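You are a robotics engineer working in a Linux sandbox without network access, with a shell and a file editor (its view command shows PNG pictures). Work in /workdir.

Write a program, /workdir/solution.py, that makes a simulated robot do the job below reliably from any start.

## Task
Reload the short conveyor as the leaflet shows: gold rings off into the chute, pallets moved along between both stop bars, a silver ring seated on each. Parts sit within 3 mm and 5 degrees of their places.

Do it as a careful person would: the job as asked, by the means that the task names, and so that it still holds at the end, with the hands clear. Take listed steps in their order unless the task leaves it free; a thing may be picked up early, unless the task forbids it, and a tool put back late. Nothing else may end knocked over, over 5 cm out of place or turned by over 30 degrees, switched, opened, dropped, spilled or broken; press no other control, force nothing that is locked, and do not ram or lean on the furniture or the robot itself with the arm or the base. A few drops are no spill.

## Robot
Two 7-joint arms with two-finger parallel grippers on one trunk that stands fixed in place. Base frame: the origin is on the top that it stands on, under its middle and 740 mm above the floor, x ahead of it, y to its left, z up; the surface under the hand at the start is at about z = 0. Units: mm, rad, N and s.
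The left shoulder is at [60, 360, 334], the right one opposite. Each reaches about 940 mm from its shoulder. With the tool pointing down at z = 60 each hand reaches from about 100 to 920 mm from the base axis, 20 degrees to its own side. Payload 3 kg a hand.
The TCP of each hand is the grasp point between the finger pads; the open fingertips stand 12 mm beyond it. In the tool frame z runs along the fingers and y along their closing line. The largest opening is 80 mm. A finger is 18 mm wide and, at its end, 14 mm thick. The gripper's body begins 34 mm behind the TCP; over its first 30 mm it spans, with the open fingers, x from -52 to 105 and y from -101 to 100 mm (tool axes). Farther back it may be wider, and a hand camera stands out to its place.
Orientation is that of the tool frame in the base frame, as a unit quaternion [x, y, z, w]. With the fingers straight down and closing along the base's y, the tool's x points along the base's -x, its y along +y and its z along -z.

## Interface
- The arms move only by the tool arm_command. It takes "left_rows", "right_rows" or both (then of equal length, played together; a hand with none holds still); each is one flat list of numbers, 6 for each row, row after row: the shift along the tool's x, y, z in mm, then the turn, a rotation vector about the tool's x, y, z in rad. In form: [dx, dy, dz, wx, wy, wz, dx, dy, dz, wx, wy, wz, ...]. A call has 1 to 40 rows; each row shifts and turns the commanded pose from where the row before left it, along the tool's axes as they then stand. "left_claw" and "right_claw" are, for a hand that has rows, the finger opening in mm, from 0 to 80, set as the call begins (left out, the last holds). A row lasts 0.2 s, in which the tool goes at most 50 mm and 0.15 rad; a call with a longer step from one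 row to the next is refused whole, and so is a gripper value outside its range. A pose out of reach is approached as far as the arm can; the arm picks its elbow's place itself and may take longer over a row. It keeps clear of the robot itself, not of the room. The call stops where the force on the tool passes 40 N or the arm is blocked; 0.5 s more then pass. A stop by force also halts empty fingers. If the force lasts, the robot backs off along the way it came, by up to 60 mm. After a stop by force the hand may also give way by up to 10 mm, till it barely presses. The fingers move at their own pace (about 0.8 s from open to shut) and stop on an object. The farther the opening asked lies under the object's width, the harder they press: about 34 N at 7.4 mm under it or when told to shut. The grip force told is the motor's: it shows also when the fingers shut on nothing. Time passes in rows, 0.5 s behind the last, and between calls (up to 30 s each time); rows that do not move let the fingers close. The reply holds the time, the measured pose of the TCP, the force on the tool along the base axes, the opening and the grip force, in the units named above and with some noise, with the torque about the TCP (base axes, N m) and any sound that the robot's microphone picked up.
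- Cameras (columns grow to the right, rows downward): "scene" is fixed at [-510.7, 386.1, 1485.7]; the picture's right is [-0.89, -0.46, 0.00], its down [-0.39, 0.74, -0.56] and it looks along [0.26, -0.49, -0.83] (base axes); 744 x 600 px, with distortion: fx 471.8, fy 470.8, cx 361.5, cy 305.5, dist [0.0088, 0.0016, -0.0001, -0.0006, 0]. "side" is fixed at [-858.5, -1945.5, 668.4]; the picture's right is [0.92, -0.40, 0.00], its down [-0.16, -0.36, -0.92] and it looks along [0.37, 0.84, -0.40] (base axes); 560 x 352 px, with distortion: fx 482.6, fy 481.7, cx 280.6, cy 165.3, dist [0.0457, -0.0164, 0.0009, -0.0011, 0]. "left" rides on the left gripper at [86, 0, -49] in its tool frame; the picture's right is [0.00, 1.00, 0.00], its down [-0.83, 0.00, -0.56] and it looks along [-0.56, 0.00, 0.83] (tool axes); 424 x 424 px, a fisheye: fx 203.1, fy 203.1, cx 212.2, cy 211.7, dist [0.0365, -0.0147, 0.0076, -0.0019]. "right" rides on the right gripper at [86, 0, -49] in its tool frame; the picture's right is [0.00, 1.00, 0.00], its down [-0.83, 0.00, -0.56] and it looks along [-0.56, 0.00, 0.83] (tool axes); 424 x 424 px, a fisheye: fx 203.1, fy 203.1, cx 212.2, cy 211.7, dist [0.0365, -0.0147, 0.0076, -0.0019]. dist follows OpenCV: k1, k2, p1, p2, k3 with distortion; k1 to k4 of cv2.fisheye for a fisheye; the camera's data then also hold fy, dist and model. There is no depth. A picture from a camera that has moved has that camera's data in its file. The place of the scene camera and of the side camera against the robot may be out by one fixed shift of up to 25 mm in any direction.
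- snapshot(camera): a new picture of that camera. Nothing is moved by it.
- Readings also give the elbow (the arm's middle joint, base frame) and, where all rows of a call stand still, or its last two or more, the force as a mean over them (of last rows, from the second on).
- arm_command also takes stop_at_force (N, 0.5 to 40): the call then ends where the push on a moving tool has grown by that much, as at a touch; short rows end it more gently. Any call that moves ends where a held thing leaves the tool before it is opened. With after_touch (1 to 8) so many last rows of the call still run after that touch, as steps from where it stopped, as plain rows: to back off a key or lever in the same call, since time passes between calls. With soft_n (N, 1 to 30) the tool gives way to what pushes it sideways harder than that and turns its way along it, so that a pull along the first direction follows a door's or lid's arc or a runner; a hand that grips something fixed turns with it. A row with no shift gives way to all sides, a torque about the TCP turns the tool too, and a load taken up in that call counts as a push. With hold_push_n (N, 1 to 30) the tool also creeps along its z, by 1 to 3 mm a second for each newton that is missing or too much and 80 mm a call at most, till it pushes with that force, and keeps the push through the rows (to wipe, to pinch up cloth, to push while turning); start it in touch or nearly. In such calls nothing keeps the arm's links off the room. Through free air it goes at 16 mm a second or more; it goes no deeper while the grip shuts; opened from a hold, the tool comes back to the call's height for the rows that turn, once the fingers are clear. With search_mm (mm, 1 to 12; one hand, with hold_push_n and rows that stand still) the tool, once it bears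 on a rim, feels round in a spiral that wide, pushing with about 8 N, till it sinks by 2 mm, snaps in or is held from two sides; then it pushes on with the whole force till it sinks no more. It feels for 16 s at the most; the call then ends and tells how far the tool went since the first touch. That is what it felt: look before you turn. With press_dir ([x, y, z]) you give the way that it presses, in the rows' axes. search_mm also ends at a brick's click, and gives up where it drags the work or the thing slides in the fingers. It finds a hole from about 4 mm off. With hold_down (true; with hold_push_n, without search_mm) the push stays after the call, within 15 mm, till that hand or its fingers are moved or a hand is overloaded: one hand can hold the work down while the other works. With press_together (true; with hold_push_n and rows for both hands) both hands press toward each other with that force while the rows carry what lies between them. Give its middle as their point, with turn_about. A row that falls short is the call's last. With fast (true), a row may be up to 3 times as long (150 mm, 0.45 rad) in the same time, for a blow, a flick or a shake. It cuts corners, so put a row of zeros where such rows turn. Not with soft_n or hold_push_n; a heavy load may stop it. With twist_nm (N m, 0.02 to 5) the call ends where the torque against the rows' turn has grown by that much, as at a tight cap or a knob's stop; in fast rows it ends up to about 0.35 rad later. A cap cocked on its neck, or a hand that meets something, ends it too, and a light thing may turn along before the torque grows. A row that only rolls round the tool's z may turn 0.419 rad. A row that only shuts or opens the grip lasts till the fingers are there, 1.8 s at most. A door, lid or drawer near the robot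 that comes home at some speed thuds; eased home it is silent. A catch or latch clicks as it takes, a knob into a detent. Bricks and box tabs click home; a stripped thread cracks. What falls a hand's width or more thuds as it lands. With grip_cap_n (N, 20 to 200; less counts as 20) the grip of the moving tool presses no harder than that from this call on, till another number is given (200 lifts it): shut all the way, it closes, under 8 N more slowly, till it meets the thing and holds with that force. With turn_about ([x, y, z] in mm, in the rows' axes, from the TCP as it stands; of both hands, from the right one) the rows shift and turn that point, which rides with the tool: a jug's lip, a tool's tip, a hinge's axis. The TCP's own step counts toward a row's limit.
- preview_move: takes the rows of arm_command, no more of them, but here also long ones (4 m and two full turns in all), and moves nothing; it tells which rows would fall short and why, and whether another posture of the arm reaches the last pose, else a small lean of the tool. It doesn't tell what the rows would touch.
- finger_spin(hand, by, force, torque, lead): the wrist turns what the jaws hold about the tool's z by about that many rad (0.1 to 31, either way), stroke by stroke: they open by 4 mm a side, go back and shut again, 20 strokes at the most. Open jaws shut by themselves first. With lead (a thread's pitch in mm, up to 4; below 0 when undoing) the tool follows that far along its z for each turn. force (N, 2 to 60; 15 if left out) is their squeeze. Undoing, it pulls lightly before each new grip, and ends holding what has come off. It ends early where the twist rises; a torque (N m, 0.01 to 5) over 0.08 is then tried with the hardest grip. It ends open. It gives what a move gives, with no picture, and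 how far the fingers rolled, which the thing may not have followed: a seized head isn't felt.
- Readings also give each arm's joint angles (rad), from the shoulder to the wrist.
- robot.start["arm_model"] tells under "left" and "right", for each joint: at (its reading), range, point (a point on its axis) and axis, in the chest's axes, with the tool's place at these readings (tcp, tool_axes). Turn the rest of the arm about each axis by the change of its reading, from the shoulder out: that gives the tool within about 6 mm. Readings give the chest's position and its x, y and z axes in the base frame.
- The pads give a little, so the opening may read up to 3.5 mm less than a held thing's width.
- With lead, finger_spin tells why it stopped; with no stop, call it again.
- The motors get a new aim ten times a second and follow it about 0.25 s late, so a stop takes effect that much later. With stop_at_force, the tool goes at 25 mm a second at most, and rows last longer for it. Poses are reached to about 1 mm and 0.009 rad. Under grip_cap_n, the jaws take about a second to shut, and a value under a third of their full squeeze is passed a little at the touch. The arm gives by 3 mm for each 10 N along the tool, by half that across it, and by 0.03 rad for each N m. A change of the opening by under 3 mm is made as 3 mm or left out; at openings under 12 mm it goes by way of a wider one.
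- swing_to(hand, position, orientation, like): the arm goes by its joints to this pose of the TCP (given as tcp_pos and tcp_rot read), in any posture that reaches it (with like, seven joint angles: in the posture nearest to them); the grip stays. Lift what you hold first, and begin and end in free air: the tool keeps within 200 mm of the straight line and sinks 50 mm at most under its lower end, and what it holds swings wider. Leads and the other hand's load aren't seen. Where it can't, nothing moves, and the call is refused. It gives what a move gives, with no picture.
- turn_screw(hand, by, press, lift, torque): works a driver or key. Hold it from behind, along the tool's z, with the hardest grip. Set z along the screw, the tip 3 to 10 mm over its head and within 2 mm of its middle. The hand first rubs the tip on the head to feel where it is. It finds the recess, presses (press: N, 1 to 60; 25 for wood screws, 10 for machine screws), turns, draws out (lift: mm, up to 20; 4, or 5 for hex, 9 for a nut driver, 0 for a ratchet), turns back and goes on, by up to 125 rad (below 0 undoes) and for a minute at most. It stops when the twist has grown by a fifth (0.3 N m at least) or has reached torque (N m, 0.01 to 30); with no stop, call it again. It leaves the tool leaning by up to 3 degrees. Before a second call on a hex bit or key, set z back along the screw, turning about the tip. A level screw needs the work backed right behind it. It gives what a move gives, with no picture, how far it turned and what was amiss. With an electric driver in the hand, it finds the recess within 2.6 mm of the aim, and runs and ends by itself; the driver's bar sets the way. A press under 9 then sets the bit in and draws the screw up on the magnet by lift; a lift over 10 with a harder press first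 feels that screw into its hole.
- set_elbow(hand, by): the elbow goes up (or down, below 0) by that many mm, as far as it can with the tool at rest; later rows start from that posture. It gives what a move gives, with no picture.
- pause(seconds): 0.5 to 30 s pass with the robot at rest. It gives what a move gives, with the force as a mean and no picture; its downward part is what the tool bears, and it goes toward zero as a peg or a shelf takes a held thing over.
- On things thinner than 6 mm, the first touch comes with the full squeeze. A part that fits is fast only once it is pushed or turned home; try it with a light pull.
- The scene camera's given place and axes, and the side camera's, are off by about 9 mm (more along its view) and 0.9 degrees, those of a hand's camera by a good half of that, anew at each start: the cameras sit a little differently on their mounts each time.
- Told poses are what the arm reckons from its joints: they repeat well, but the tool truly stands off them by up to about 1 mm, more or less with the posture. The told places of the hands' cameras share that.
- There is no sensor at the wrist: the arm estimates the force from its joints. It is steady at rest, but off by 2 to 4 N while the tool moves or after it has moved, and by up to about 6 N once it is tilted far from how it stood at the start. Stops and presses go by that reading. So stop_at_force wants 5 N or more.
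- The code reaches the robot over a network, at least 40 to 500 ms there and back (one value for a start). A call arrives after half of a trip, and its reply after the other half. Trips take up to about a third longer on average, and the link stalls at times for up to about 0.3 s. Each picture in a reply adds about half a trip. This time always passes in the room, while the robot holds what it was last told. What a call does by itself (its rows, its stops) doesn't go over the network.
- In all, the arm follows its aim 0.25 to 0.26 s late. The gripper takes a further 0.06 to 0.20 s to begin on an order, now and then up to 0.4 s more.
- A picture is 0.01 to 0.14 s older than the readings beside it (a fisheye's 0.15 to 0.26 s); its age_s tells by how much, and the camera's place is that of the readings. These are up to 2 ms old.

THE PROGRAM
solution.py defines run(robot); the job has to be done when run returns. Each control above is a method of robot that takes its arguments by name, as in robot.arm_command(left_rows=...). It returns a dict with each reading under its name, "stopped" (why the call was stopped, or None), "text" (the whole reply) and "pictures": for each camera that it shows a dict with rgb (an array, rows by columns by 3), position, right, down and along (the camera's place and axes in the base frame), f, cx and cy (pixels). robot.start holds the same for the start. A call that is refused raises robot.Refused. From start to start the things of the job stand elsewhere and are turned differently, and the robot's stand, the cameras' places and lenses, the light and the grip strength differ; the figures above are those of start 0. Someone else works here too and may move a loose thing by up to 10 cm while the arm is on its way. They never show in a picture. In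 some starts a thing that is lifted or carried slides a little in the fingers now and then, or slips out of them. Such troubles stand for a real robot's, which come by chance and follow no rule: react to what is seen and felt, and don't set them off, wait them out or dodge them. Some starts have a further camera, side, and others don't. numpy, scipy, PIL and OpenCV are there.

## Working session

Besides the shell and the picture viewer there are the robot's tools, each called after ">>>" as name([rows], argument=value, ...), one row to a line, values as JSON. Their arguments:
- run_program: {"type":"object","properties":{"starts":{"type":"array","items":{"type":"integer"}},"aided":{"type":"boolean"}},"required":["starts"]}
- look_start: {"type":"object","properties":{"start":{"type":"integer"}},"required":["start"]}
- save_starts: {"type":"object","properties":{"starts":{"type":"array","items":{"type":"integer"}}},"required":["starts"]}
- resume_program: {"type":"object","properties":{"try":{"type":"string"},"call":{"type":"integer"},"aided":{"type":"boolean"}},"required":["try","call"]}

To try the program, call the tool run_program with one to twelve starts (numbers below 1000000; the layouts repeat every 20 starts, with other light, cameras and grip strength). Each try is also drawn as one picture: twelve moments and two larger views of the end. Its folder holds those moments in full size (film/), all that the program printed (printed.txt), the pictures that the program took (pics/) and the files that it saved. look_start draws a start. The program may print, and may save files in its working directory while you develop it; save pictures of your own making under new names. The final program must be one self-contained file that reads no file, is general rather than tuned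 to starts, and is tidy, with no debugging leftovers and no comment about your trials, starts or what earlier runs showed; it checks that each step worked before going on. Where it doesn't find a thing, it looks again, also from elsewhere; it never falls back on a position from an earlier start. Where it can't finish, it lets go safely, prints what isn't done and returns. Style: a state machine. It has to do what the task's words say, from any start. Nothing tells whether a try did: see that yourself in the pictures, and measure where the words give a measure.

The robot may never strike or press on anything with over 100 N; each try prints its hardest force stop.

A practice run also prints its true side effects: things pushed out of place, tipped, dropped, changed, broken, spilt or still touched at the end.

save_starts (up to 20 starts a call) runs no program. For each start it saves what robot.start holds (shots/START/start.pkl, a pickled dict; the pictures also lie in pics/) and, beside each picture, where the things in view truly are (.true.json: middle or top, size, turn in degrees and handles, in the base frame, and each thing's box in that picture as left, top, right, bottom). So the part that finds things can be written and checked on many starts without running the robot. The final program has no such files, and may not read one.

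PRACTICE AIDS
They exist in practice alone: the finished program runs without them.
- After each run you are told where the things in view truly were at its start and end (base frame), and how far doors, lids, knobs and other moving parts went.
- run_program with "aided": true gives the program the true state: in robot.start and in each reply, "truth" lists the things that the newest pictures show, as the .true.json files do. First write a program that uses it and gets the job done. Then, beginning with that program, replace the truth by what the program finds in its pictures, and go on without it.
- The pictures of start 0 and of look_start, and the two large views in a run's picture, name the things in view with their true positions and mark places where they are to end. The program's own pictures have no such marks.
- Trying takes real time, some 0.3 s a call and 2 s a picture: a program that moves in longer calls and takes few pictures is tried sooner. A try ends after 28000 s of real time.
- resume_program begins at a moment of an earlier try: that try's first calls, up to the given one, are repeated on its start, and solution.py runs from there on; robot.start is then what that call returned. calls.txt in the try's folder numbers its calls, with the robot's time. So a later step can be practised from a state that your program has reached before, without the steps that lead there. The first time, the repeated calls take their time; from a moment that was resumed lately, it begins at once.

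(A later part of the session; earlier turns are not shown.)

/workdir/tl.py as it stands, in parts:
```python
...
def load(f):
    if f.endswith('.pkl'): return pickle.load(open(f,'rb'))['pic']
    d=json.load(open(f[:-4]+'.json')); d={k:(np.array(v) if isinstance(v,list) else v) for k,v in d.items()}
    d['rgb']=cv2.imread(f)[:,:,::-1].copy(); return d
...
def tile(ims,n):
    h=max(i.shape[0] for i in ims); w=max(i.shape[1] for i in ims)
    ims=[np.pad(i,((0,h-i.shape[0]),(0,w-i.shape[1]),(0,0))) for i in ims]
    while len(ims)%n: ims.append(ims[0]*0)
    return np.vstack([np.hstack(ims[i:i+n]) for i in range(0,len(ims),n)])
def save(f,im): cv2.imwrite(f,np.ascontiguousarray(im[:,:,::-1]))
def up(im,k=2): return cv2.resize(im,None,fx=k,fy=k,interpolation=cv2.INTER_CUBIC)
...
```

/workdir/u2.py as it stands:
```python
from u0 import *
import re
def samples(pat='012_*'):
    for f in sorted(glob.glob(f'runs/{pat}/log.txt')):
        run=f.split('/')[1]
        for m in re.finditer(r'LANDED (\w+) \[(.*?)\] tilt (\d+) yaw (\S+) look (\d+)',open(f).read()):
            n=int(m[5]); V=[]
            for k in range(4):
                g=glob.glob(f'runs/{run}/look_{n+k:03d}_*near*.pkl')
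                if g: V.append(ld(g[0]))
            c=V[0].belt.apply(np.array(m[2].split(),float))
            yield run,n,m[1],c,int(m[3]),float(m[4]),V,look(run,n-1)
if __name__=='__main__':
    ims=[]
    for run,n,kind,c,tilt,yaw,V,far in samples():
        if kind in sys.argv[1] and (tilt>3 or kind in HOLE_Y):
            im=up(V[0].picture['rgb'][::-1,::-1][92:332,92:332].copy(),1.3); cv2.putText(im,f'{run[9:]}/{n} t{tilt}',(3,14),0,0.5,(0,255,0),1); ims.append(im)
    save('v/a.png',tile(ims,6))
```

```bash
cd /workdir && sed -n 420,900p src/d_job.py; cat mk.sh lg.sh u0.py sh.py; cat dbg.py src/dbg.py 2>/dev/null
```

```text
        if not self.take(bar, bar.pose @ hold, bar.width + 14, views=[self.view]):
            return State.RECOVER
        arm.move(arm.tool.raised(90), 8)
        standing = self.tool_for(on_end(bar, -swing))
        arm.move(standing.raised(HOVER), 25)
        arm.feel(standing.raised(-3), 6)
        self.hint = middle
        self.let_go(past_pins - bar.width)
        arm.move(arm.tool.raised(60), CAREFUL)
        arm.move(hand(arm.tool.pos, heading, 20))

        bar = Part(bar.kind, None, bar.roll - 90)
        bar.pose = on_end(bar, swing)
        arm.move((bar.pose @ hold).raised(60))
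        if not self.take(bar, bar.pose @ hold, past_pins):
            return State.RECOVER
        arm.move(arm.tool.raised(40), 8)
        self.origin = self.bench(False, bar.height)
        self.goal = self.origin if bar.roll else self.place_of(self.step)
        arm.move(self.tool_for(self.origin.raised(90)), 25)
        return State.CARRY

    def flip(self):
        """Turn a ring over in two stages; between them it stands on its edge inside the eased fingers."""
        arm, ring = self.arm, self.part
        ring = ring.at(Pose(ring.pose.pos, yawed(arm.heading_to(ring.pose.pos) / 2)))
        if not self.take(ring, ring.pose @ hand_at_depth(18, -5, -20), ring.width + 14, views=[self.view]):
            return State.RECOVER
        base = self.part.pose.raised(-RING_HEIGHT)
        self.hint = base.pos
        self.tip_over(base, RING_WIDTH, RING_HEIGHT, 80)
        arm.move(base @ hand([-5, 0, RING_WIDTH / 2 + 2], 0, -24), SLOW)
        arm.grip(0)
        if arm.opening < RING_WIDTH - 5:
            return State.RECOVER
        self.tip_over(base, RING_HEIGHT, RING_WIDTH, 72)
        self.let_go()
        return State.CHECK

    def tip_over(self, base, length, height, degrees):
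        """Turn the held ring in the air and set it back on `base`, so that it settles on its next side."""
        arm = self.arm
        edge, new_edge = base @ Pose([length / 2, 0, 0]), base @ Pose([-height / 2, 0, 0], pitched(degrees))
        down = new_edge @ edge.inverse() @ arm.tool
        arm.move(arm.tool.raised(35), 8)
        arm.move(down.raised(15), CAREFUL)
        arm.feel(down.raised(-1), 6)
        self.in_hand = None
        arm.grip(RING_WIDTH + 7)

    def slide(self):
        arm = self.arm
        end = arm.tool.shifted(self.shift)
        if np.linalg.norm(self.shift) > 40:
            arm.move(end.shifted(-25 * unit(self.shift)), CAREFUL)
        if arm.feel(end, 20) < 3:
            arm.settle(end)
        self.let_go()
        return State.CHECK

    def carry(self):
        arm, step = self.arm, self.step
        over = self.goal.at_height(self.lift())
        if step.pallet is not None and not self.part.roll:
            arm.move(self.tool_for(over @ Pose([70, 0, 0])), 25)
            view = arm.look()
            self.held_part(view)
            pallet = self.pallet_in(view, step.pallet)
            if pallet and step.kind == "silver":
                self.goal.pos[:2] = over.pos[:2] = pallet.pose.pos[:2]
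            elif step.kind == "yellow" and (pallet is None or arm.belt.local(pallet.pose.pos)[1] > PALLET_Y[-1] + 3):
                return State.PUT_BACK
        elif step.kind == "red" and over.local(arm.tool.pos)[0] > 70:   # along the deck, not over the tray
            arm.move(self.tool_for(over @ Pose([0, max(over.local(arm.tool.pos)[1] - 70, 0), 0])), 25)
        arm.move(self.tool_for(over), 25)
        return State.SEAT

    def seat(self):
        aim = self.goal.shifted(-self.drift) if self.step.kind == "gold" else self.goal
        if not self.set_down(aim):
            self.misses += 1
            return State.CARRY if self.misses < 2 else State.PUT_BACK
        self.hint, self.just_seated = self.goal.pos, True
        self.let_go()
        return State.CHECK

    def set_down(self, goal):
        """Lower the held part from above into `goal`; tells whether it went in."""
        arm, width = self.arm, self.part.width
        arm.move(self.tool_for(goal.raised(HOVER)), CAREFUL)
        view = arm.look()
        self.held_part(view)
        home = self.tool_for(goal)
        blocks = fixed_blocks(arm.belt) + [block for pallet in find_pallets(view, arm.belt)
                                           for block in part_blocks(pallet)]
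        lack = lack_of_room(home, width, width + 13, blocks)
        end = home.raised(min(lack, 6.0) if lack > 0 else -2.0)
        arm.move(home.raised(HOVER - 12), CAREFUL)
        arm.settle(home.raised(HOVER - 12))
        if arm.feel(end, 8) < 3:
            return True
        for remedy in ({"soft_n": 2}, {"search_mm": 4}, None):
            if (self.held_part(arm.look()).pos - goal.pos)[2] < 6:
                return True
            if remedy:
                arm.press(np.zeros((12, 6)), **remedy)
        return False

    def put_back(self):
        """Return the held part to where it was taken from."""
        self.arm.move(self.tool_for(self.origin.at_height(self.lift())), 25)
        self.set_down(self.origin)
        self.let_go()
        self.step.tries += 1
        return self.go_back_to_pallets() if self.step.kind == "yellow" else State.CHECK

    def recover(self):
        if self.in_hand is not None:
            return State.PUT_BACK
        if self.arm.readings[self.arm.side + "_finger_force"] > 5:
            self.let_go()
        self.arm.park()
        return State.SURVEY if self.chute is None else State.CHECK

    def finish(self):
        if self.in_hand is not None:
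            self.arm.feel(self.arm.tool.at_height(15), 8)
            self.let_go()
        self.arm.park()
        return State.END


def run(robot):
    Reload(robot).run()
#!/bin/bash
cd /workdir
if [ "$1" = final ]; then cat src/*.py > solution.py; else cat src/*.py dbg.py > solution.py; fi
if [ "$1" = drop ]; then sed "s/__ONLY__/$2/; s/__DROPS__/$3/" drop.py >> solution.py; fi
python -c "import solution" && wc -l solution.py
#!/bin/bash
# compact log view
for d in /workdir/runs/$1_*; do echo "== $d"; cat $d/log.txt | tail -n +4 | grep -v "check [0-9]* -> FIND L[0-9]* $\|recover\|carry [0-9]* -> SEAT\|slipped out\|seat [0-9]* -> CHECK\|held moved\|finish\|feel 8 left .\{0,14\} [012]\.[0-9]\]" | sed 's/  */ /g' | cut -c1-${2:-135}; done
import pickle,glob,sys,time
exec(''.join(open(f).read() for f in sorted(glob.glob('/workdir/src/*.py'))))
from tl import save,tile,up
np.set_printoptions(linewidth=220,precision=1,suppress=True)
def ld(f):
    d=pickle.load(open(f,'rb')); v=View(d['pic'],Pose(*d['tool']),d['opening'],d['mount'])
    v.truth=d['truth'] or []; v.belt=Pose(*d['belt']) if d['belt'] else None; v.f=f; v.state=d['state']; v.step=d['step']; return v
def look(run,n): return ld(glob.glob(f'/workdir/runs/{run}/look_{int(n):03d}_*.pkl')[0])
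def true(v,name): return [t for t in v.truth if name in t['name']]
def stats(tag,E):
    E=np.array(E); print(f'{tag:22s} n={len(E)} mean',E.mean(0).round(2),'sd',E.std(0).round(2),'min',E.min(0),'max',E.max(0))
def draw(v,parts,k=1.5):
    im=up(v.picture['rgb'],k)
    for p in parts:
        pts,_=p.outline.placed(p.pose,v)
        for q in (v.project(pts)+.5)*k-.5: cv2.circle(im,(int(round(q[0])),int(round(q[1]))),0,(0,255,255),-1)
    return np.ascontiguousarray(im[::-1,::-1])
import sys,glob,pickle,numpy as np,cv2
from tl import save,tile,up
run=sys.argv[1]; ims=[]
for n in sys.argv[2:]:
    f=glob.glob(f'/workdir/runs/{run}/look_{int(n):03d}_*.pkl')[0]; d=pickle.load(open(f,'rb'))
    im=up(np.ascontiguousarray(d['pic']['rgb'][::-1,::-1]),1.5); cv2.putText(im,f.split('/')[-1],(5,15),0,0.5,(0,255,0),1); ims.append(im)
save('/workdir/v/a.png',tile(ims,min(len(ims),3)))


# ---- development logging (not part of the final program) ----
import pickle as _pickle
_print=print
def print(*a):
    with open('log.txt','a') as f: _print(*a,file=f)
    if not str(a[0]).startswith(('[','   ')): _print(*a)
np.set_printoptions(linewidth=200, precision=1, suppress=True)
_n=[0]; _truth=[None]; _job=[None]
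_look=Arm.look
def _look2(self):
    self.readings.update(self.robot.pause(seconds=0.5))
    r=self.robot.snapshot(camera=self.side); picture=r["pictures"][self.side]
    _truth[0]=r.get('truth'); _n[0]+=1
    j=_job[0]
    _pickle.dump(dict(pic=picture,tool=(self.tool.pos,self.tool.rot),opening=self.opening,mount=self.mount,truth=_truth[0],
        belt=self.belt and (self.belt.pos,self.belt.rot),state=_st[0],step=j.index),open(f'look_{_n[0]:03d}_{self.side}_{_st[0]}.pkl','wb'))
    return View(picture,self.tool,self.opening,self.mount)
Arm.look=_look2
_st=['']
def _err(kind,pose):
    T=[t for t in (_truth[0] or []) if kind in t['name']]
    if not T: return ''
    t=min(T,key=lambda t:np.linalg.norm(np.array(t['centre'])-pose.pos))
    top=np.array(t['centre'])+[0,0,{'pallet':3,'gold':11,'silver':11}.get(kind,18)]
    return f'ERR {pose.pos-top} tt {t["tilt"]}'
def _wrap(name):
    f=getattr(Reload,name)
    def g(self):
        _job[0]=self; _st[0]=name; i=self.index; t0=self.arm.readings['time']
        try: r=f(self)
        except Exception as e:
            print(f'[{t0:.0f}] {name} {i} EXC {type(e).__name__} {e} tool {self.arm.tool.pos} w {self.arm.opening} look {_n[0]}'); raise
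        x=''
        if name=='calibrate' and r is State.FIND_CHUTE: x=' '.join(f'{a.side} {a.mount[:3]} {a.belt.pos} {a.belt.yaw:.2f}' for a in self.arms.values())
        if name=='find_chute' and self.chute: x=f'{self.chute.apply(CHUTE_TOP)-CHUTE_TOP} {self.chute.yaw:.2f}'
        if name in('find','grasp','turn_up','flip') and self.part is not None: x=f'{self.part.kind} {self.arm.belt.local(self.part.pose.pos)} tilt {self.part.pose.tilt:.0f} yaw {self.part.pose.yaw:.0f} roll {self.part.roll} {_err(self.part.kind,self.part.pose)}'
        if name=='grasp': x+=f' tcp-top {self.arm.tool.pos-self.part.pose.pos} w {self.arm.opening}'
        if name=='check' and _last[0] is not None: x=f'miss {self.goal.local(_last[0].pose.pos)} tilt {_last[0].pose.tilt:.1f} {_err(_last[0].kind,_last[0].pose)}'
        print(f'[{t0:.0f}] {name} {i} -> {r.name} L{_n[0]} {x}')
        return r
    setattr(Reload,name,g)
for _s in State:
    if _s is not State.END: _wrap(_s.name.lower())
_last=[None]; _nearest=nearest
def nearest(parts,place,within):
    _last[0]=_nearest(parts,place,within); return _last[0]
_held=Reload.held_part
def _held2(self,view):
    old=view.tool@self.in_hand; p=_held(self,view)
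    print(f'      held moved {p.pos-old.pos} tilt {p.tilt:.1f} over goal {p.pos-self.goal.pos} {_err(self.part.kind,p)} w {self.arm.opening}'); return p
Reload.held_part=_held2
_feel=Arm.feel
def _feel2(self,goal,force):
    r=_feel(self,goal,force)
    if self.readings['stopped'] or r>1.5: print(f'      feel {force} left {self.tool.pos-goal.pos} F {self.readings[self.side+"_force"]} {"stop" if self.readings["stopped"] else ""}')
    return r
Arm.feel=_feel2
_press=Arm.press
def _press2(self,rows,**o):
    a=self.tool.pos; _press(self,rows,**o); print(f'      press {o} moved {self.tool.pos-a} F {self.readings[self.side+"_force"]}')
Arm.press=_press2
_reaches=Arm.reaches
def _reaches2(self,*p):
    r=_reaches(self,*p)
    if not r: print('      unreachable',self.side,p[-1].pos,round(wrap(p[-1].yaw+180,360)))
    return r
Arm.reaches=_reaches2
```

```bash
cd /workdir && ls runs | tail -12; cat drop.py; ./lg.sh 018 150 | awk '/start13/{p=1} /start14/{p=0} p' | head -50
```

```text
014_start7
015_start3
016_start10
016_start7
017_start10
017_start12
017_start2
017_start6
018_start11
018_start13
018_start14
018_start8

# ---- development: forced drops ----
_ONLY=__ONLY__; _DROPS=__DROPS__
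_leaflet=leaflet
def leaflet(): return [s for k,s in enumerate(_leaflet()) if k in _ONLY]
_carry=Reload.carry; _rng=[None]; _left={}
def _carry2(self):
    arm=self.arm
    if _rng[0] is None: _rng[0]=np.random.default_rng(int(abs(arm.mount[0])*1e4))
    n=_left.setdefault(self.step.name,_DROPS)
    if n>0 and not self.part.roll:
        _left[self.step.name]-=1; self.step.tries=0
        mv=arm.move; path=[]; 
        h=CARRY_FOOT_Z+self.part.height; p=arm.tool@self.in_hand
        way=[arm.tool,self.tool_for(p.at_height(h))]
        if self.step.kind=='red' and self.goal.local(arm.tool.pos)[0]>70: way.append(self.tool_for(self.goal.at_height(h)@Pose([0,max(self.goal.local(arm.tool.pos)[1]-70,0),0])))
        way.append(self.tool_for(self.goal.at_height(h)))
        k=_rng[0].choice([0,1,1] if len(way)==3 else [0,1,1,1,2]); u=_rng[0].uniform(0.6 if k==0 else 0.05,1)
        for q in way[1:k+1]: arm.move(q,15)
        rows=arm.rows_to(way[k+1],8 if k==0 else 25); m=max(1,int(len(rows)*u))
        arm.command(rows[:m])
        print(f'      DROP leg {k} u {u:.2f} at {arm.belt.local(arm.tool.pos)}')
        try: arm.command((rows[m:]+[np.zeros(6)]*3)[:3],min(arm.opening+4,80))
        except Slipped: pass
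        arm.grip(0)
        raise Slipped
    return _carry(self)
Reload.carry=_carry2
== /workdir/runs/018_start13
[71] find 0 -> GRASP L20 gold [ 0.1 334.5 108.3] tilt 0 yaw -0 roll 0 ERR [-0.2 0.1 -0.6] tt 0
[86] grasp 0 -> CARRY L21 gold [ -0.5 334.6 108. ] tilt 0 yaw -0 roll 0 ERR [-0.8 0.2 -0.9] tt 0 tcp-top [-0.3 -0.1 1.3] w 56.4
 DROP leg 1 u 0.83 at [ 98.2 336.3 134.3]
[120] find 0 -> GRASP L26 gold [ -0. 224.7 108. ] tilt 0 yaw 0 roll 0 ERR [-0.4 0.2 -0.9] tt 0
[135] grasp 0 -> CARRY L27 gold [ -0.6 224.6 107.8] tilt 0 yaw 0 roll 0 ERR [-0.9 0.2 -1.2] tt 0 tcp-top [-0.3 -0.2 1.4] w 56.4
[153] seat 0 EXC Blocked stopped in row 2 (left hand): the force on the tool passed its limit at 40 N (the readings are from after the stop); the comm
seat: stopped in row 2 (left hand): the force on the tool passed its limit at 40 N (the readings are from after the stop); the commanded pose is now t
 feel 8 left [-0.2 0.2 3.8] F [-0.1, 1.3, -3.4] stop
[154] put_back 0 -> CHECK L29 
[176] find 0 -> GRASP L34 gold [ 0.6 225.1 107.9] tilt 0 yaw -0 roll 0 ERR [ 0.2 0.7 -1.1] tt 0
[191] grasp 0 -> CARRY L35 gold [ 0.2 225. 108.2] tilt 0 yaw -0 roll 0 ERR [-0.2 0.6 -0.7] tt 0 tcp-top [-0. -0.1 1.5] w 56.4
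[210] seat 0 EXC Blocked stopped in row 2 (left hand): the force on the tool passed its limit at 41 N (the readings are from after the stop); the comm
seat: stopped in row 2 (left hand): the force on the tool passed its limit at 41 N (the readings are from after the stop); the commanded pose is now t
 feel 8 left [-0.1 -0.2 3.1] F [-0.1, 0.6, -3.3] stop
[212] put_back 0 -> CHECK L37 
[233] find 0 -> GRASP L42 gold [ 0.5 224.8 108.1] tilt 0 yaw 0 roll 0 ERR [-0.8 0.4 -0.9] tt 0
[248] grasp 0 -> CARRY L43 gold [ 0. 225. 108.3] tilt 0 yaw 0 roll 0 ERR [-1.3 0.6 -0.7] tt 0 tcp-top [-0.4 0.4 0.9] w 56.4
[266] seat 0 EXC Blocked stopped in row 2 (left hand): the force on the tool passed its limit at 40 N (the readings are from after the stop); the comm
seat: stopped in row 2 (left hand): the force on the tool passed its limit at 40 N (the readings are from after the stop); the commanded pose is now t
[267] put_back 0 -> CHECK L44 
[286] find 0 -> GRASP L49 gold [ 0.6 224.6 107.5] tilt 0 yaw -1 roll 0 ERR [-0.7 0.2 -1.4] tt 0
[301] grasp 0 -> CARRY L50 gold [ 0.2 224.7 107.6] tilt 0 yaw -1 roll 0 ERR [-1.1 0.3 -1.4] tt 0 tcp-top [ 0.2 -0.3 1.5] w 56.4
[321] seat 0 EXC Blocked stopped in row 2 (left hand): the force on the tool passed its limit at 40 N (the readings are from after the stop); the comm
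seat: stopped in row 2 (left hand): the force on the tool passed its limit at 40 N (the readings are from after the stop); the commanded pose is now t
 feel 8 left [ 0.7 -0.1 3.9] F [-1.4, 1.4, -3.2] stop
[322] put_back 0 -> CHECK L52 
[340] find 0 -> GRASP L57 gold [ 1.4 224.9 107.5] tilt 0 yaw -1 roll 0 ERR [-1. 0.5 -1.5] tt 0
[355] grasp 0 -> CARRY L58 gold [ 0.9 224.9 107.8] tilt 0 yaw -1 roll 0 ERR [-1.5 0.5 -1.1] tt 0 tcp-top [-0.3 -0.1 1.6] w 56.4
[372] seat 0 EXC Blocked stopped in row 2 (left hand): the force on the tool passed its limit at 40 N (the readings are from after the stop); the comm
seat: stopped in row 2 (left hand): the force on the tool passed its limit at 40 N (the readings are from after the stop); the commanded pose is now t
 feel 8 left [-0.7 -0.1 3.5] F [-0.3, 0.2, -3.1] stop
[373] put_back 0 -> CHECK L60 
[393] find 0 -> GRASP L65 gold [ 1.1 225.2 107.8] tilt 0 yaw 0 roll 0 ERR [-0.3 0.8 -1.2] tt 0
[408] grasp 0 -> CARRY L66 gold [ 0.6 225.1 108. ] tilt 0 yaw 0 roll 0 ERR [-0.8 0.7 -0.9] tt 0 tcp-top [-0.4 -0.1 1.1] w 56.4
[425] seat 0 EXC Blocked stopped in row 2 (left hand): the force on the tool passed its limit at 42 N (the readings are from after the stop); the comm
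seat: stopped in row 2 (left hand): the force on the tool passed its limit at 42 N (the readings are from after the stop); the commanded pose is now t
 feel 8 left [0.1 0.3 3.3] F [-0.3, 1.2, -3.2] stop
[426] put_back 0 -> CHECK L68 
[448] find 0 -> GRASP L73 gold [ 1.2 225.9 107.6] tilt 0 yaw 0 roll 0 ERR [-0.2 0.5 -1.3] tt 0
[462] grasp 0 -> CARRY L74 gold [ 0.7 225.9 108.3] tilt 0 yaw 0 roll 0 ERR [-0.7 0.4 -0.6] tt 0 tcp-top [0.4 0.1 1.9] w 56.4
[478] seat 0 EXC Blocked stopped in row 2 (left hand): the force on the tool passed its limit at 64 N (the readings are from after the stop); the comm
seat: stopped in row 2 (left hand): the force on the tool passed its limit at 64 N (the readings are from after the stop); the commanded pose is now t
 feel 8 left [-0.2 -0.4 3.7] F [0.3, -0.1, -3.1] stop
[479] put_back 0 -> CHECK L76 
[498] find 0 -> GRASP L81 gold [ 1.7 226. 107.5] tilt 0 yaw -0 roll 0 ERR [-0.7 0.6 -1.5] tt 0
[512] grasp 0 -> CARRY L82 gold [ 1.3 226.1 107.6] tilt 0 yaw -0 roll 0 ERR [-1.1 0.7 -1.4] tt 0 tcp-top [0.3 0.1 0.7] w 56.4
[523] carry 0 EXC Slipped tool [298.1 271.9 133.8] w 0.0 look 82
[531] check 0 -> FINISH L83 
Not done: gold ring 1 into the chute; gold ring 2 into the chute; gold ring 3 into the chute; red stop bar into its holes; pallets along the conveyor;
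```

View /workdir/start0/pics/000_scene.png

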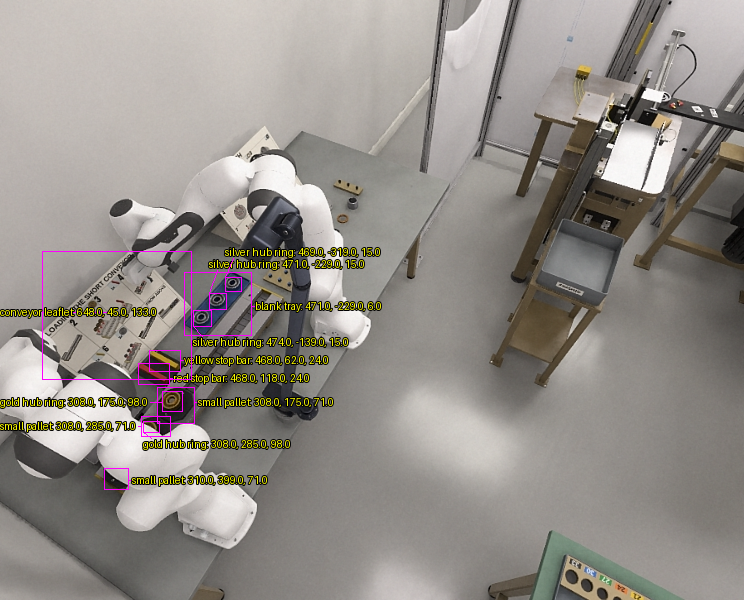

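```bash
cd /workdir && python sh.py 018_start13 22 23 24
```

```text
(no output)
```

View /workdir/v/a.png

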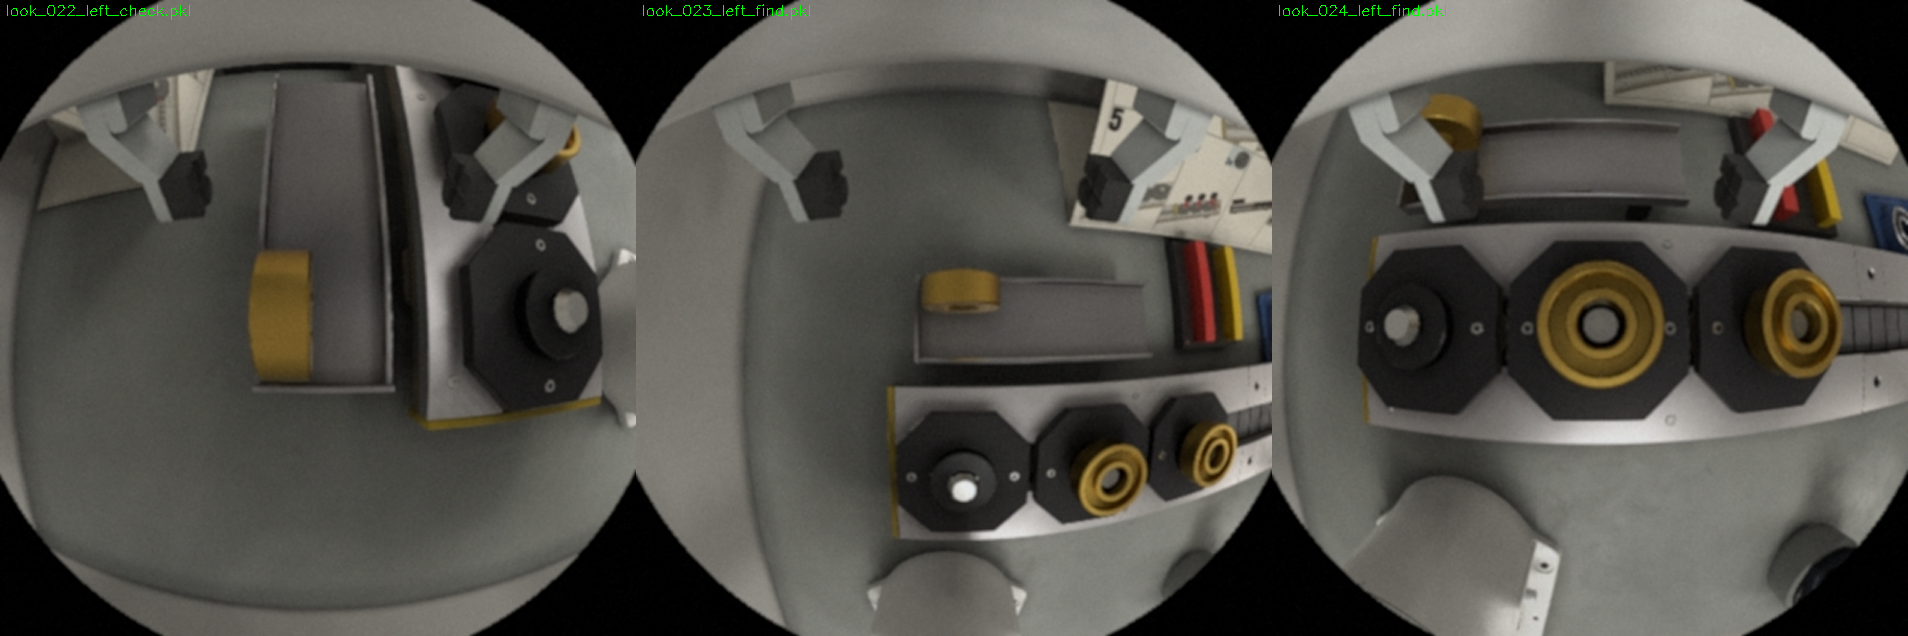

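```bash
cd /workdir && ./lg.sh 018 150 | awk '/start8/{p=1} p' | grep -n "" | sed -n '1,200p' | tail -62 | head -40
```

```text
41:[563] grasp 5 -> SLIDE L92 pallet [ -0.3 -279.8 73.4] tilt 0 yaw 1 roll 0 ERR [-0.2 -0.6 -1.4] tt 0 tcp-top [-0.6 0.5 30.6] w 21.8
42:[576] slide 5 -> CHECK L92 
43:[580] check 5 -> CHECK L93 miss [0. 0.6 0. ] tilt 0.0 ERR [ 0.1 -0.9 -0.9] tt 0
44:[582] check 6 -> FIND L94 miss [0.1 5.1 0. ] tilt 0.0 ERR [ 0.2 -1. -0.9] tt 0
45:[585] find 6 -> GRASP L95 pallet [ -0.1 -175.1 74. ] tilt 0 yaw 1 roll 0 ERR [ 0. -0.9 -0.9] tt 0
46:[587] grasp 6 -> SLIDE L96 pallet [ -0.1 -175.1 73.4] tilt 0 yaw 1 roll 0 ERR [ 0.1 -0.8 -1.5] tt 0 tcp-top [ 0. -0.1 30.3] w 21.8
47:[595] slide 6 -> CHECK L96 
48:[600] check 6 -> CHECK L97 miss [-0.2 -0.3 0. ] tilt 0.0 ERR [-0.1 -0.4 -0.9] tt 0
49:[602] check 7 -> FIND L98 miss [-0.3 5.2 0. ] tilt 0.0 ERR [-0.1 -0.7 -0.9] tt 0
50:[605] find 7 -> GRASP L99 pallet [ -0.3 -71.1 74. ] tilt 0 yaw 1 roll 0 ERR [-0.1 -0.9 -0.9] tt 0
51:[607] grasp 7 -> SLIDE L100 pallet [ -0.3 -71.1 73.5] tilt 0 yaw 1 roll 0 ERR [-0.1 -0.9 -1.4] tt 0 tcp-top [-0.1 -0. 29.8] w 21.8
52:[618] slide 7 -> CHECK L100 
53:[622] check 7 -> CHECK L101 miss [ 0.4 -0.1 0. ] tilt 0.0 ERR [-0.4 0. -0.9] tt 0
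54:[627] find 8 -> GRASP L106 yellow [160.2 2. 41.6] tilt 0 yaw -0 roll 0 ERR [-0.5 -0.8 -1.3] tt 0
55:[641] grasp 8 -> CARRY L107 yellow [160.1 1.9 41.5] tilt 0 yaw -0 roll 0 ERR [-0.6 -1. -1.4] tt 0 tcp-top [ 0.5 -0.7 1.8] w 15.6
56: DROP leg 0 u 0.83 at [160.5 0.8 126.4]
57:[669] find 8 -> GRASP L112 yellow [162.8 -45.7 34.6] tilt 0 yaw -6 roll 180 ERR [ -1. -0.5 -13.3] tt 180
58:[680] grasp 8 -> CARRY L113 yellow [162.8 -45.4 34.4] tilt 0 yaw -6 roll 180 ERR [ -1. -0.2 -13.5] tt 180 tcp-top [25.2 -2.9 1.4] w 15.6
59:[710] find 8 -> GRASP L119 yellow [ 8.4 115.4 83.3] tilt 0 yaw -0 roll 180 ERR [ -0.2 -0.4 -13.6] tt 180
60:[721] grasp 8 -> TURN_UP L119 yellow [ 8.4 115.4 83.3] tilt 0 yaw -0 roll 180 ERR [ -0.2 -0.4 -13.6] tt 180 tcp-top [ 47.8 -68.9 52.4] w 80.1
61: feel 6 left [-0. -1.2 3. ] F [0.5, 1.7, 2.6] stop
62:[721] turn_up 8 -> CARRY L121 yellow [ 43.7 106.3 117.7] tilt 90 yaw -169 roll 90 ERR [ 7.1 -6.5 -19.2] tt 90
63:[782] find 8 -> GRASP L127 yellow [ 10. 115.6 75.1] tilt 0 yaw 0 roll 90 ERR [ 0.4 -6.1 -11.7] tt 90
64:[793] grasp 8 -> TURN_UP L127 yellow [ 10. 115.6 75.1] tilt 0 yaw 0 roll 90 ERR [ 0.4 -6.1 -11.7] tt 90 tcp-top [ 39.7 -69.4 60.7] w 79.6
65: feel 6 left [0.4 0.6 2.9] F [0.6, -0.1, 0.2] stop
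66:[793] turn_up 8 -> CARRY L129 yellow [ 44.7 103.7 117.9] tilt 90 yaw -169 roll 0 ERR [ 3. -18.1 -19. ] tt 90
67:[851] check 8 -> CHECK L132 miss [ 0.8 0.5 -0.8] tilt 0.0 ERR [ 0.1 -0.3 -1.7] tt 0
68:[857] find 9 -> GRASP L138 silver [ 159.4 -263.2 24.8] tilt 0 yaw -0 roll 0 ERR [-0.5 -1.1 -2.1] tt 0
69:[876] grasp 9 -> CARRY L139 silver [ 158.9 -263.2 24.1] tilt 0 yaw -0 roll 0 ERR [-1. -1.1 -2.8] tt 0 tcp-top [0.7 0.3 2.5] w 57.5
70: DROP leg 1 u 0.90 at [ 23.2 -282.1 135.7]
71:[903] check 9 -> CHECK L140 
72:[906] check 4 -> CHECK L141 miss [ 0.1 -4.8 0. ] tilt 0.0 ERR [-1.2 0.9 0.1] tt 0
73:[923] find 5 -> CHECK L142 silver [ 158.9 -263.2 24.1] tilt 0 yaw -0 roll 0 ERR [ 9. -99.1 -2.8] tt 0
74:[923] check 4 -> CHECK L143 miss [ 0.2 -4.9 0. ] tilt 0.0 ERR [-1.2 0.7 0.1] tt 0
75:[941] find 5 -> CHECK L144 silver [ 158.9 -263.2 24.1] tilt 0 yaw -0 roll 0 ERR [ 9. -99.1 -2.8] tt 0
76:[941] check 4 -> CHECK L145 miss [ 0.2 -5. 0. ] tilt 0.0 ERR [-1.1 0.7 0.1] tt 0
77:[960] find 5 -> CHECK L146 silver [ 158.9 -263.2 24.1] tilt 0 yaw -0 roll 0 ERR [ 9. -99.1 -2.8] tt 0
78:[960] check 4 -> CHECK L147 miss [-0. -4.9 0. ] tilt 0.0 ERR [-1.4 0.8 0.1] tt 0
79:[978] find 5 -> CHECK L148 silver [ 158.9 -263.2 24.1] tilt 0 yaw -0 roll 0 ERR [ 9. -99.1 -2.8] tt 0
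80:[978] check 4 -> CHECK L149 miss [ 0.1 -4.8 0. ] tilt 0.0 ERR [-1.2 0.8 0.1] tt 0
```

```bash
cd /workdir && ./lg.sh 018 150 | awk '/start11/{p=1} /start13/{p=0} p' | grep -n "flip\| 9 \| 10 \| 11 \|DROP" | tail -42 | head -30
```

```text
84: DROP leg 1 u 0.81 at [ 27.4 -219.4 134.8]
85:[1081] find 10 -> GRASP L177 silver [ 149.6 -213.2 28.5] tilt 11 yaw 2 roll 180 ERR [ 2.2 0.6 -3.1] tt 169
86:[1093] grasp 10 -> CARRY L178 silver [ 149.5 -213.1 29.6] tilt 11 yaw -13 roll 180 ERR [ 2.1 0.7 -1.9] tt 169 tcp-top [ 0.3 -0.5 1.4] w 58.0
90:[1114] seat 10 -> CARRY L182 
94:[1144] seat 10 -> PUT_BACK L186 
96:[1175] put_back 10 -> CHECK L188 
97:[1193] find 10 -> GRASP L193 silver [ 150.5 -213.2 29.2] tilt 11 yaw -0 roll 180 ERR [ 3.1 0.6 -2.4] tt 170
98:[1206] grasp 10 -> CARRY L194 silver [ 150.5 -212.9 28.9] tilt 11 yaw -0 roll 180 ERR [ 3.1 0.8 -2.7] tt 170 tcp-top [ 0.3 -0.4 0.9] w 58.0
102:[1225] seat 10 -> CARRY L198 
106:[1258] seat 10 -> PUT_BACK L202 
108:[1286] put_back 10 -> CHECK L204 
109:[1306] find 10 -> GRASP L209 silver [ 150.1 -212.4 29.5] tilt 13 yaw -1 roll 180 ERR [ 2.7 0.4 -2.1] tt 169
110:[1320] grasp 10 -> CARRY L210 silver [ 150.4 -212.1 28. ] tilt 13 yaw -16 roll 180 ERR [ 3. 0.7 -3.6] tt 169 tcp-top [ 0.2 -0.5 1.1] w 57.2
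114:[1341] seat 10 -> CARRY L214 
118:[1374] seat 10 -> PUT_BACK L218 
120:[1404] put_back 10 -> CHECK L220 
121:[1426] find 10 -> GRASP L225 silver [ 150.5 -211.1 29.4] tilt 11 yaw 2 roll 180 ERR [ 3.1 0.7 -2.2] tt 169
122:[1440] grasp 10 -> CARRY L226 silver [ 150.4 -210.8 28.9] tilt 11 yaw -13 roll 180 ERR [ 3. 1. -2.7] tt 169 tcp-top [0.3 0. 0.9] w 56.8
126:[1460] seat 10 -> CARRY L230 
130:[1493] seat 10 -> PUT_BACK L234 
132:[1522] put_back 10 -> CHECK L236 
133:[1542] find 10 -> GRASP L241 silver [ 150. -210.6 29.2] tilt 11 yaw -1 roll 180 ERR [ 2.5 0.1 -2.4] tt 169
134:[1556] grasp 10 -> CARRY L242 silver [ 150.2 -210.4 27.9] tilt 11 yaw -1 roll 180 ERR [ 2.8 0.3 -3.7] tt 169 tcp-top [ 0.5 -0.1 1.6] w 58.0
138:[1574] seat 10 -> CARRY L246 
142:[1607] seat 10 -> PUT_BACK L250 
144:[1636] put_back 10 -> CHECK L252 
145:[1655] find 10 -> GRASP L257 silver [ 150.2 -210.5 29.2] tilt 11 yaw 2 roll 180 ERR [ 2.8 0.2 -2.4] tt 169
146:[1668] grasp 10 -> CARRY L258 silver [ 150.4 -210.4 28.8] tilt 11 yaw -13 roll 180 ERR [ 2.9 0.4 -2.8] tt 169 tcp-top [ 0.7 -0.2 2. ] w 56.8
150:[1685] seat 10 -> CARRY L262 
154:[1715] seat 10 -> PUT_BACK L266 
```

```bash
cd /workdir && ./lg.sh 018 170 | awk '/start11/{p=1} /start13/{p=0} p' | sed -n '62,84p'; python - <<'E'
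import glob,pickle,numpy as np,cv2
from tl import save,tile,up
ims=[]
for run,n in (('018_start8',140),('018_start8',142),('018_start11',182)):
    f=glob.glob(f'/workdir/runs/{run}/look_{int(n):03d}_*.pkl')[0]; d=pickle.load(open(f,'rb'))
    im=up(np.ascontiguousarray(d['pic']['rgb'][::-1,::-1]),1.5); cv2.putText(im,f.split('/')[-1],(5,15),0,0.5,(0,255,0),1); ims.append(im)
save('/workdir/v/a.png',tile(ims,3))
E
```

```text
[693] find 8 -> GRASP L118 yellow [165.2 -61.8 24. ] tilt 0 yaw 9 roll 180 ERR [ 0.5 1. -12.6] tt 180
[704] grasp 8 -> CARRY L119 yellow [165.2 -61.8 24. ] tilt 0 yaw 9 roll 180 ERR [ 0.6 1. -12.6] tt 180 tcp-top [0. 0.4 1.5] w 15.6
[733] find 8 -> GRASP L125 yellow [ 8.6 114.8 84.2] tilt 0 yaw 0 roll 180 ERR [ 0.8 0.3 -12.4] tt 180
[744] grasp 8 -> TURN_UP L125 yellow [ 8.6 114.8 84.2] tilt 0 yaw 0 roll 180 ERR [ 0.8 0.3 -12.4] tt 180 tcp-top [ 50.7 -69.7 51. ] w 80.0
 feel 6 left [0.6 0.3 4.6] F [0.3, 0.8, 0.7] stop
[744] turn_up 8 -> CARRY L127 yellow [ 45.2 108.3 118.6] tilt 90 yaw -159 roll 90 ERR [ 8.4 -3.1 -18. ] tt 90
[799] find 8 -> GRASP L133 yellow [ 8.9 115. 75.9] tilt 0 yaw -0 roll 90 ERR [ 1. -5.4 -10.7] tt 90
[810] grasp 8 -> TURN_UP L133 yellow [ 8.9 115. 75.9] tilt 0 yaw -0 roll 90 ERR [ 1. -5.4 -10.7] tt 90 tcp-top [ 38.1 -69.6 58.7] w 80.0
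 feel 6 left [0.3 0.8 4.3] F [1.9, -0.6, 0.9] stop
[810] turn_up 8 -> CARRY L135 yellow [ 47.4 105.1 118.5] tilt 90 yaw -159 roll 0 ERR [ 6.6 -14.3 -18.1] tt 90
[868] check 8 -> CHECK L138 miss [ 0.9 0.6 -0.8] tilt 0.0 ERR [ 1.2 0.2 -1.4] tt 0
[874] find 9 -> GRASP L144 silver [ 147.8 -287.3 25.5] tilt 0 yaw -0 roll 0 ERR [ 0.5 0.5 -1.1] tt 0
[893] grasp 9 -> CARRY L145 silver [ 147.6 -287.2 24.1] tilt 0 yaw -0 roll 0 ERR [ 0.3 0.6 -2.4] tt 0 tcp-top [0.1 0.8 2.2] w 57.2
 DROP leg 1 u 0.56 at [ 73.2 -286.4 135.7]
[922] find 9 -> GRASP L150 silver [ 136.6 -288.7 23.9] tilt 0 yaw 0 roll 180 ERR [ 1.3 0. -2.7] tt 180
[936] grasp 9 -> CARRY L151 silver [ 136.5 -288.6 23.7] tilt 0 yaw 0 roll 180 ERR [ 1.2 0.1 -2.9] tt 180 tcp-top [0. 0.1 0.7] w 57.4
[967] find 9 -> GRASP L161 silver [ 155.3 -197.5 25.3] tilt 0 yaw -0 roll 0 ERR [ 0.8 0.3 -1.3] tt 0
 feel 12 left [0.8 0.1 1.2] F [1.3, 1.3, -0.5] stop
[998] grasp 9 -> CARRY L162 silver [ 155. -197.4 24.5] tilt 0 yaw -0 roll 0 ERR [ 0.5 0.3 -2. ] tt 0 tcp-top [ 0.2 -0. 2.6] w 57.2
[1028] check 9 -> CHECK L165 miss [-0.4 -0.1 0.5] tilt 0.0 ERR [ 0.3 0.5 -0.1] tt 0
[1033] find 10 -> GRASP L171 silver [ 140.4 -377.2 25.1] tilt 0 yaw 0 roll 0 ERR [ 1.2 0.6 -1.5] tt 0
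[1049] grasp 10 -> CARRY L172 silver [ 140.1 -377.1 24.4] tilt 0 yaw 0 roll 0 ERR [ 0.9 0.6 -2.2] tt 0 tcp-top [0.1 0.4 2.4] w 57.2
 DROP leg 1 u 0.81 at [ 27.4 -219.4 134.8]
```

View /workdir/v/a.png

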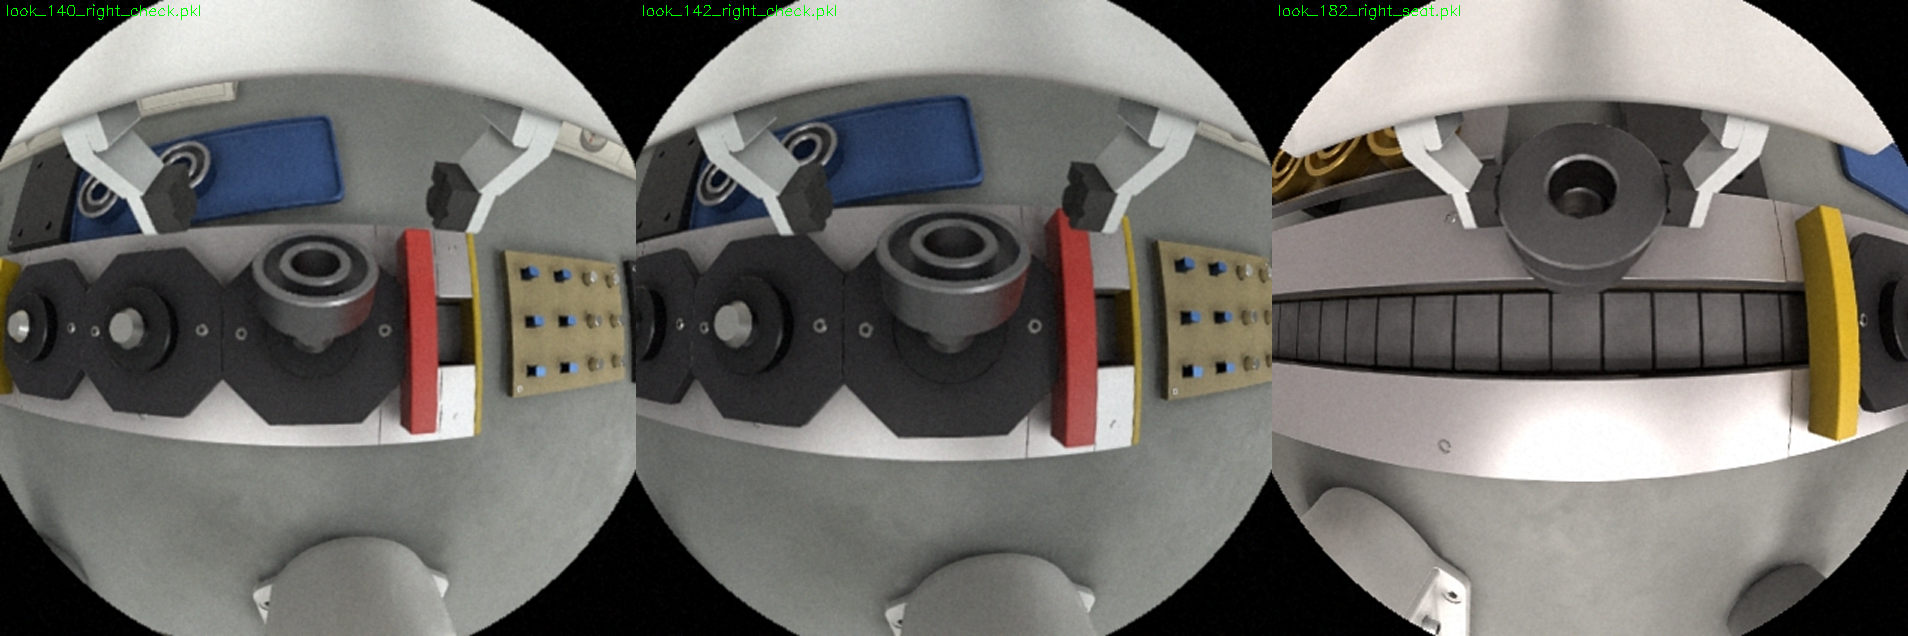

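```bash
cd /workdir && grep -l "\] flip" runs/*/log.txt; grep -h "\] flip" runs/*/log.txt | head; ls runs/018_start11 | grep "look_15[3-9]"; python sh.py 018_start11 154 155 156; cat u5.py | head -40
```

```text
look_153_right_check.pkl
look_154_right_find.pkl
look_155_right_find.pkl
look_156_right_find.pkl
look_157_right_find.pkl
look_158_right_find.pkl
look_159_right_find.pkl
from u2 import *
for run,n,kind,c,tilt,yaw,V,far in samples():
    if kind not in sys.argv[1]: continue
    s=f'{run[9:]}/{n} {kind} t{tilt}:'; t=time.time(); v=V[0]
    P=spot_parts(far,kind,v.belt,200); T=[np.array(t['centre'])+[0,0,11] for t in far.truth if kind in t['name']]
    d=[min(np.linalg.norm(far.behind(p.pose.pos,q[2])-q) for q in T) for p in P]
    s+=f" far {min([np.linalg.norm((p.pose.pos-c)[:2]) for p in P]+[999]):.0f} false {sum(x>25 for x in d)}"
    r=nearest(spot_parts(v,kind,v.belt,100),c,30)
    p=r and resolve(V[:3],r)
    if p:
        e=p.pose.local(c)+[0,0,11 if p.is_ring else {0:18,90:8,180:6}[p.roll]]
        s+=f' roll {p.roll} tilt {p.pose.tilt:.0f} err {e}'
        if p.is_ring:
            steps = np.arange(14.0, 26.5, 0.5)
            pr = v.sample("light", p.pose.apply(circles(steps, 36)[0]).reshape(len(steps), 36, 3)).mean(axis=1)
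            s+=f' rough {np.std(pr - np.polyval(np.polyfit(steps, pr, 1), steps)):.3f}'
        if p.roll==90: s+=f' pins {pin_side(v,p)}'
    else: s+=f' NONE {r is not None}'
    if p and tilt==0 and p.pose.tilt==0 and abs(e).max()<1.6 and p.roll==0 and 'false 0' in s: continue
    print(s,f'{time.time()-t:.1f}s')
```

View /workdir/v/a.png

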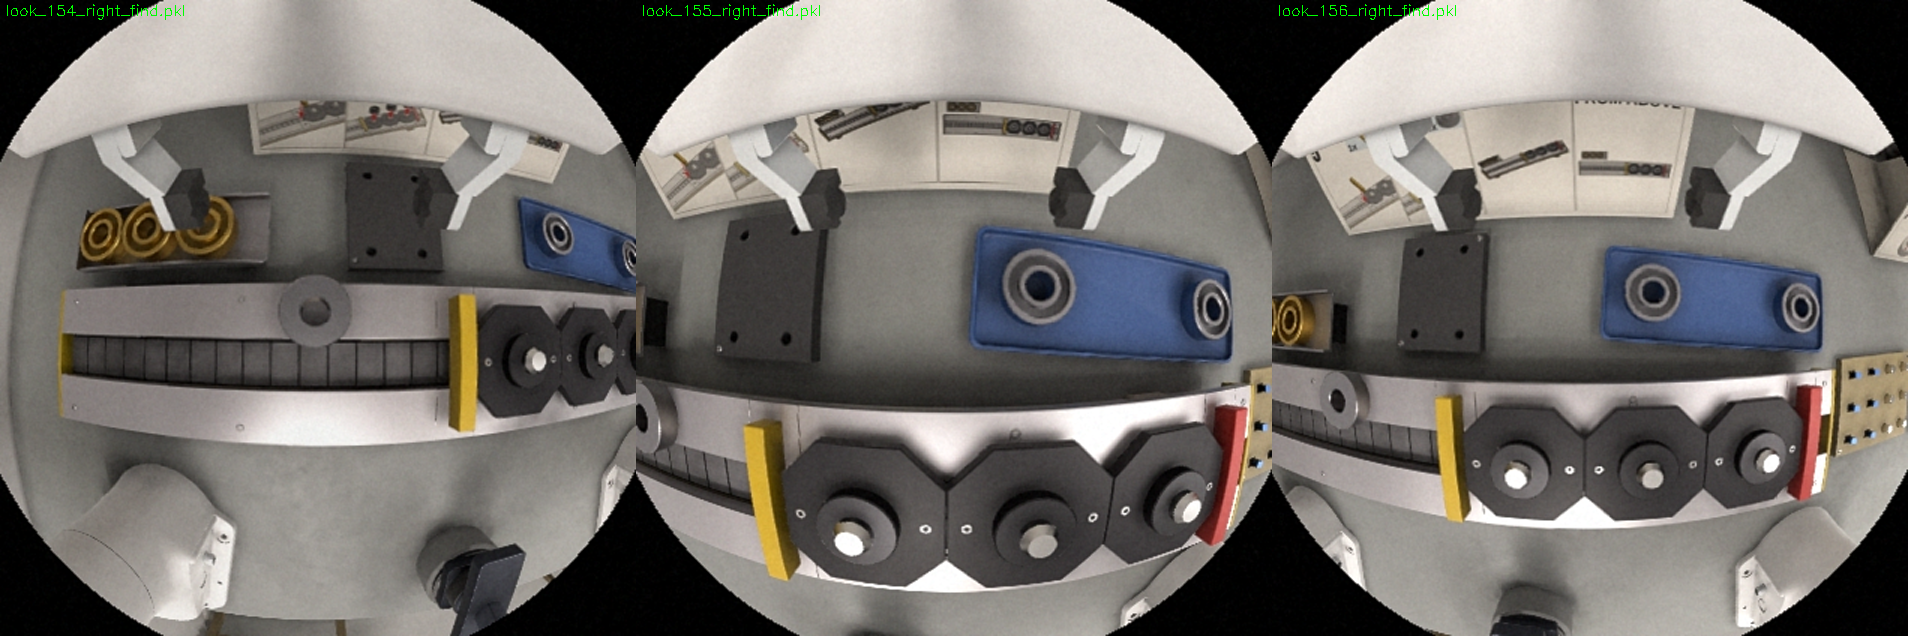

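```bash
cd /workdir && for f in runs/*/log.txt; do awk -v f=$f '/DROP/{d=1;next} /Slipped|slipped/{ if(!d && /EXC/) {print f": "$0; n=2} ; if(/EXC/) d=0; next} n>0 && /find/ {print "        ->"$0; n=0}' $f; done | sed 's/  */ /g' | cut -c1-170 | head -60; ls runs | wc -l; ls runs | sed 's/_.*//' | uniq -c
```

```text
runs/010_start0/log.txt: [508] carry 9 EXC Slipped tool [ 308.9 -224.7 141.5] w 0.0 look 77
 ->[520] find 9 -> GRASP L81 silver [ 167.7 -198.9 26.9] tilt 0 yaw -0 ERR [-0.8 -0.4 0.6] tt 0
runs/010_start0/log.txt: [643] carry 11 EXC Slipped tool [ 470.2 -324.9 114.2] w 24.2 look 97
 ->[652] find 11 -> GRASP L99 silver [ 163.9 -386.8 26.5] tilt 0 yaw -0 ERR [-0.6 -0.3 0.2] tt 0
runs/010_start5/log.txt: [308] carry 3 EXC Slipped tool [417.9 68.5 128.1] w 0.0 look 45
 ->[318] find 3 -> GRASP L48 red [161. 31.5 33.9] tilt 1 yaw -5 ERR [ -0.9 -6. -10.3] tt 90
runs/013_start4/log.txt: [92] carry 0 EXC Slipped tool [323.5 345.4 135.6] w 0.0 look 21
 ->[100] find 0 -> GRASP L26 gold [ 72.7 339.4 86. ] tilt 37 yaw 0 roll 0 ERR [ 5. -1.1 -0.8] tt 37
runs/013_start4/log.txt: [168] carry 0 EXC Slipped tool [381.2 343.5 116.9] w 0.0 look 34
 ->[177] find 0 -> GRASP L39 gold [123.8 333.5 71.5] tilt 0 yaw -0 roll 0 ERR [-0.9 -0.9 -0.4] tt 0
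51
      1 002
      1 003
      1 004
      1 005
      1 006
     10 007
      1 008
      2 009
      6 010
      2 011
      6 012
      4 013
      4 014
      1 015
      2 016
      4 017
      4 018
```

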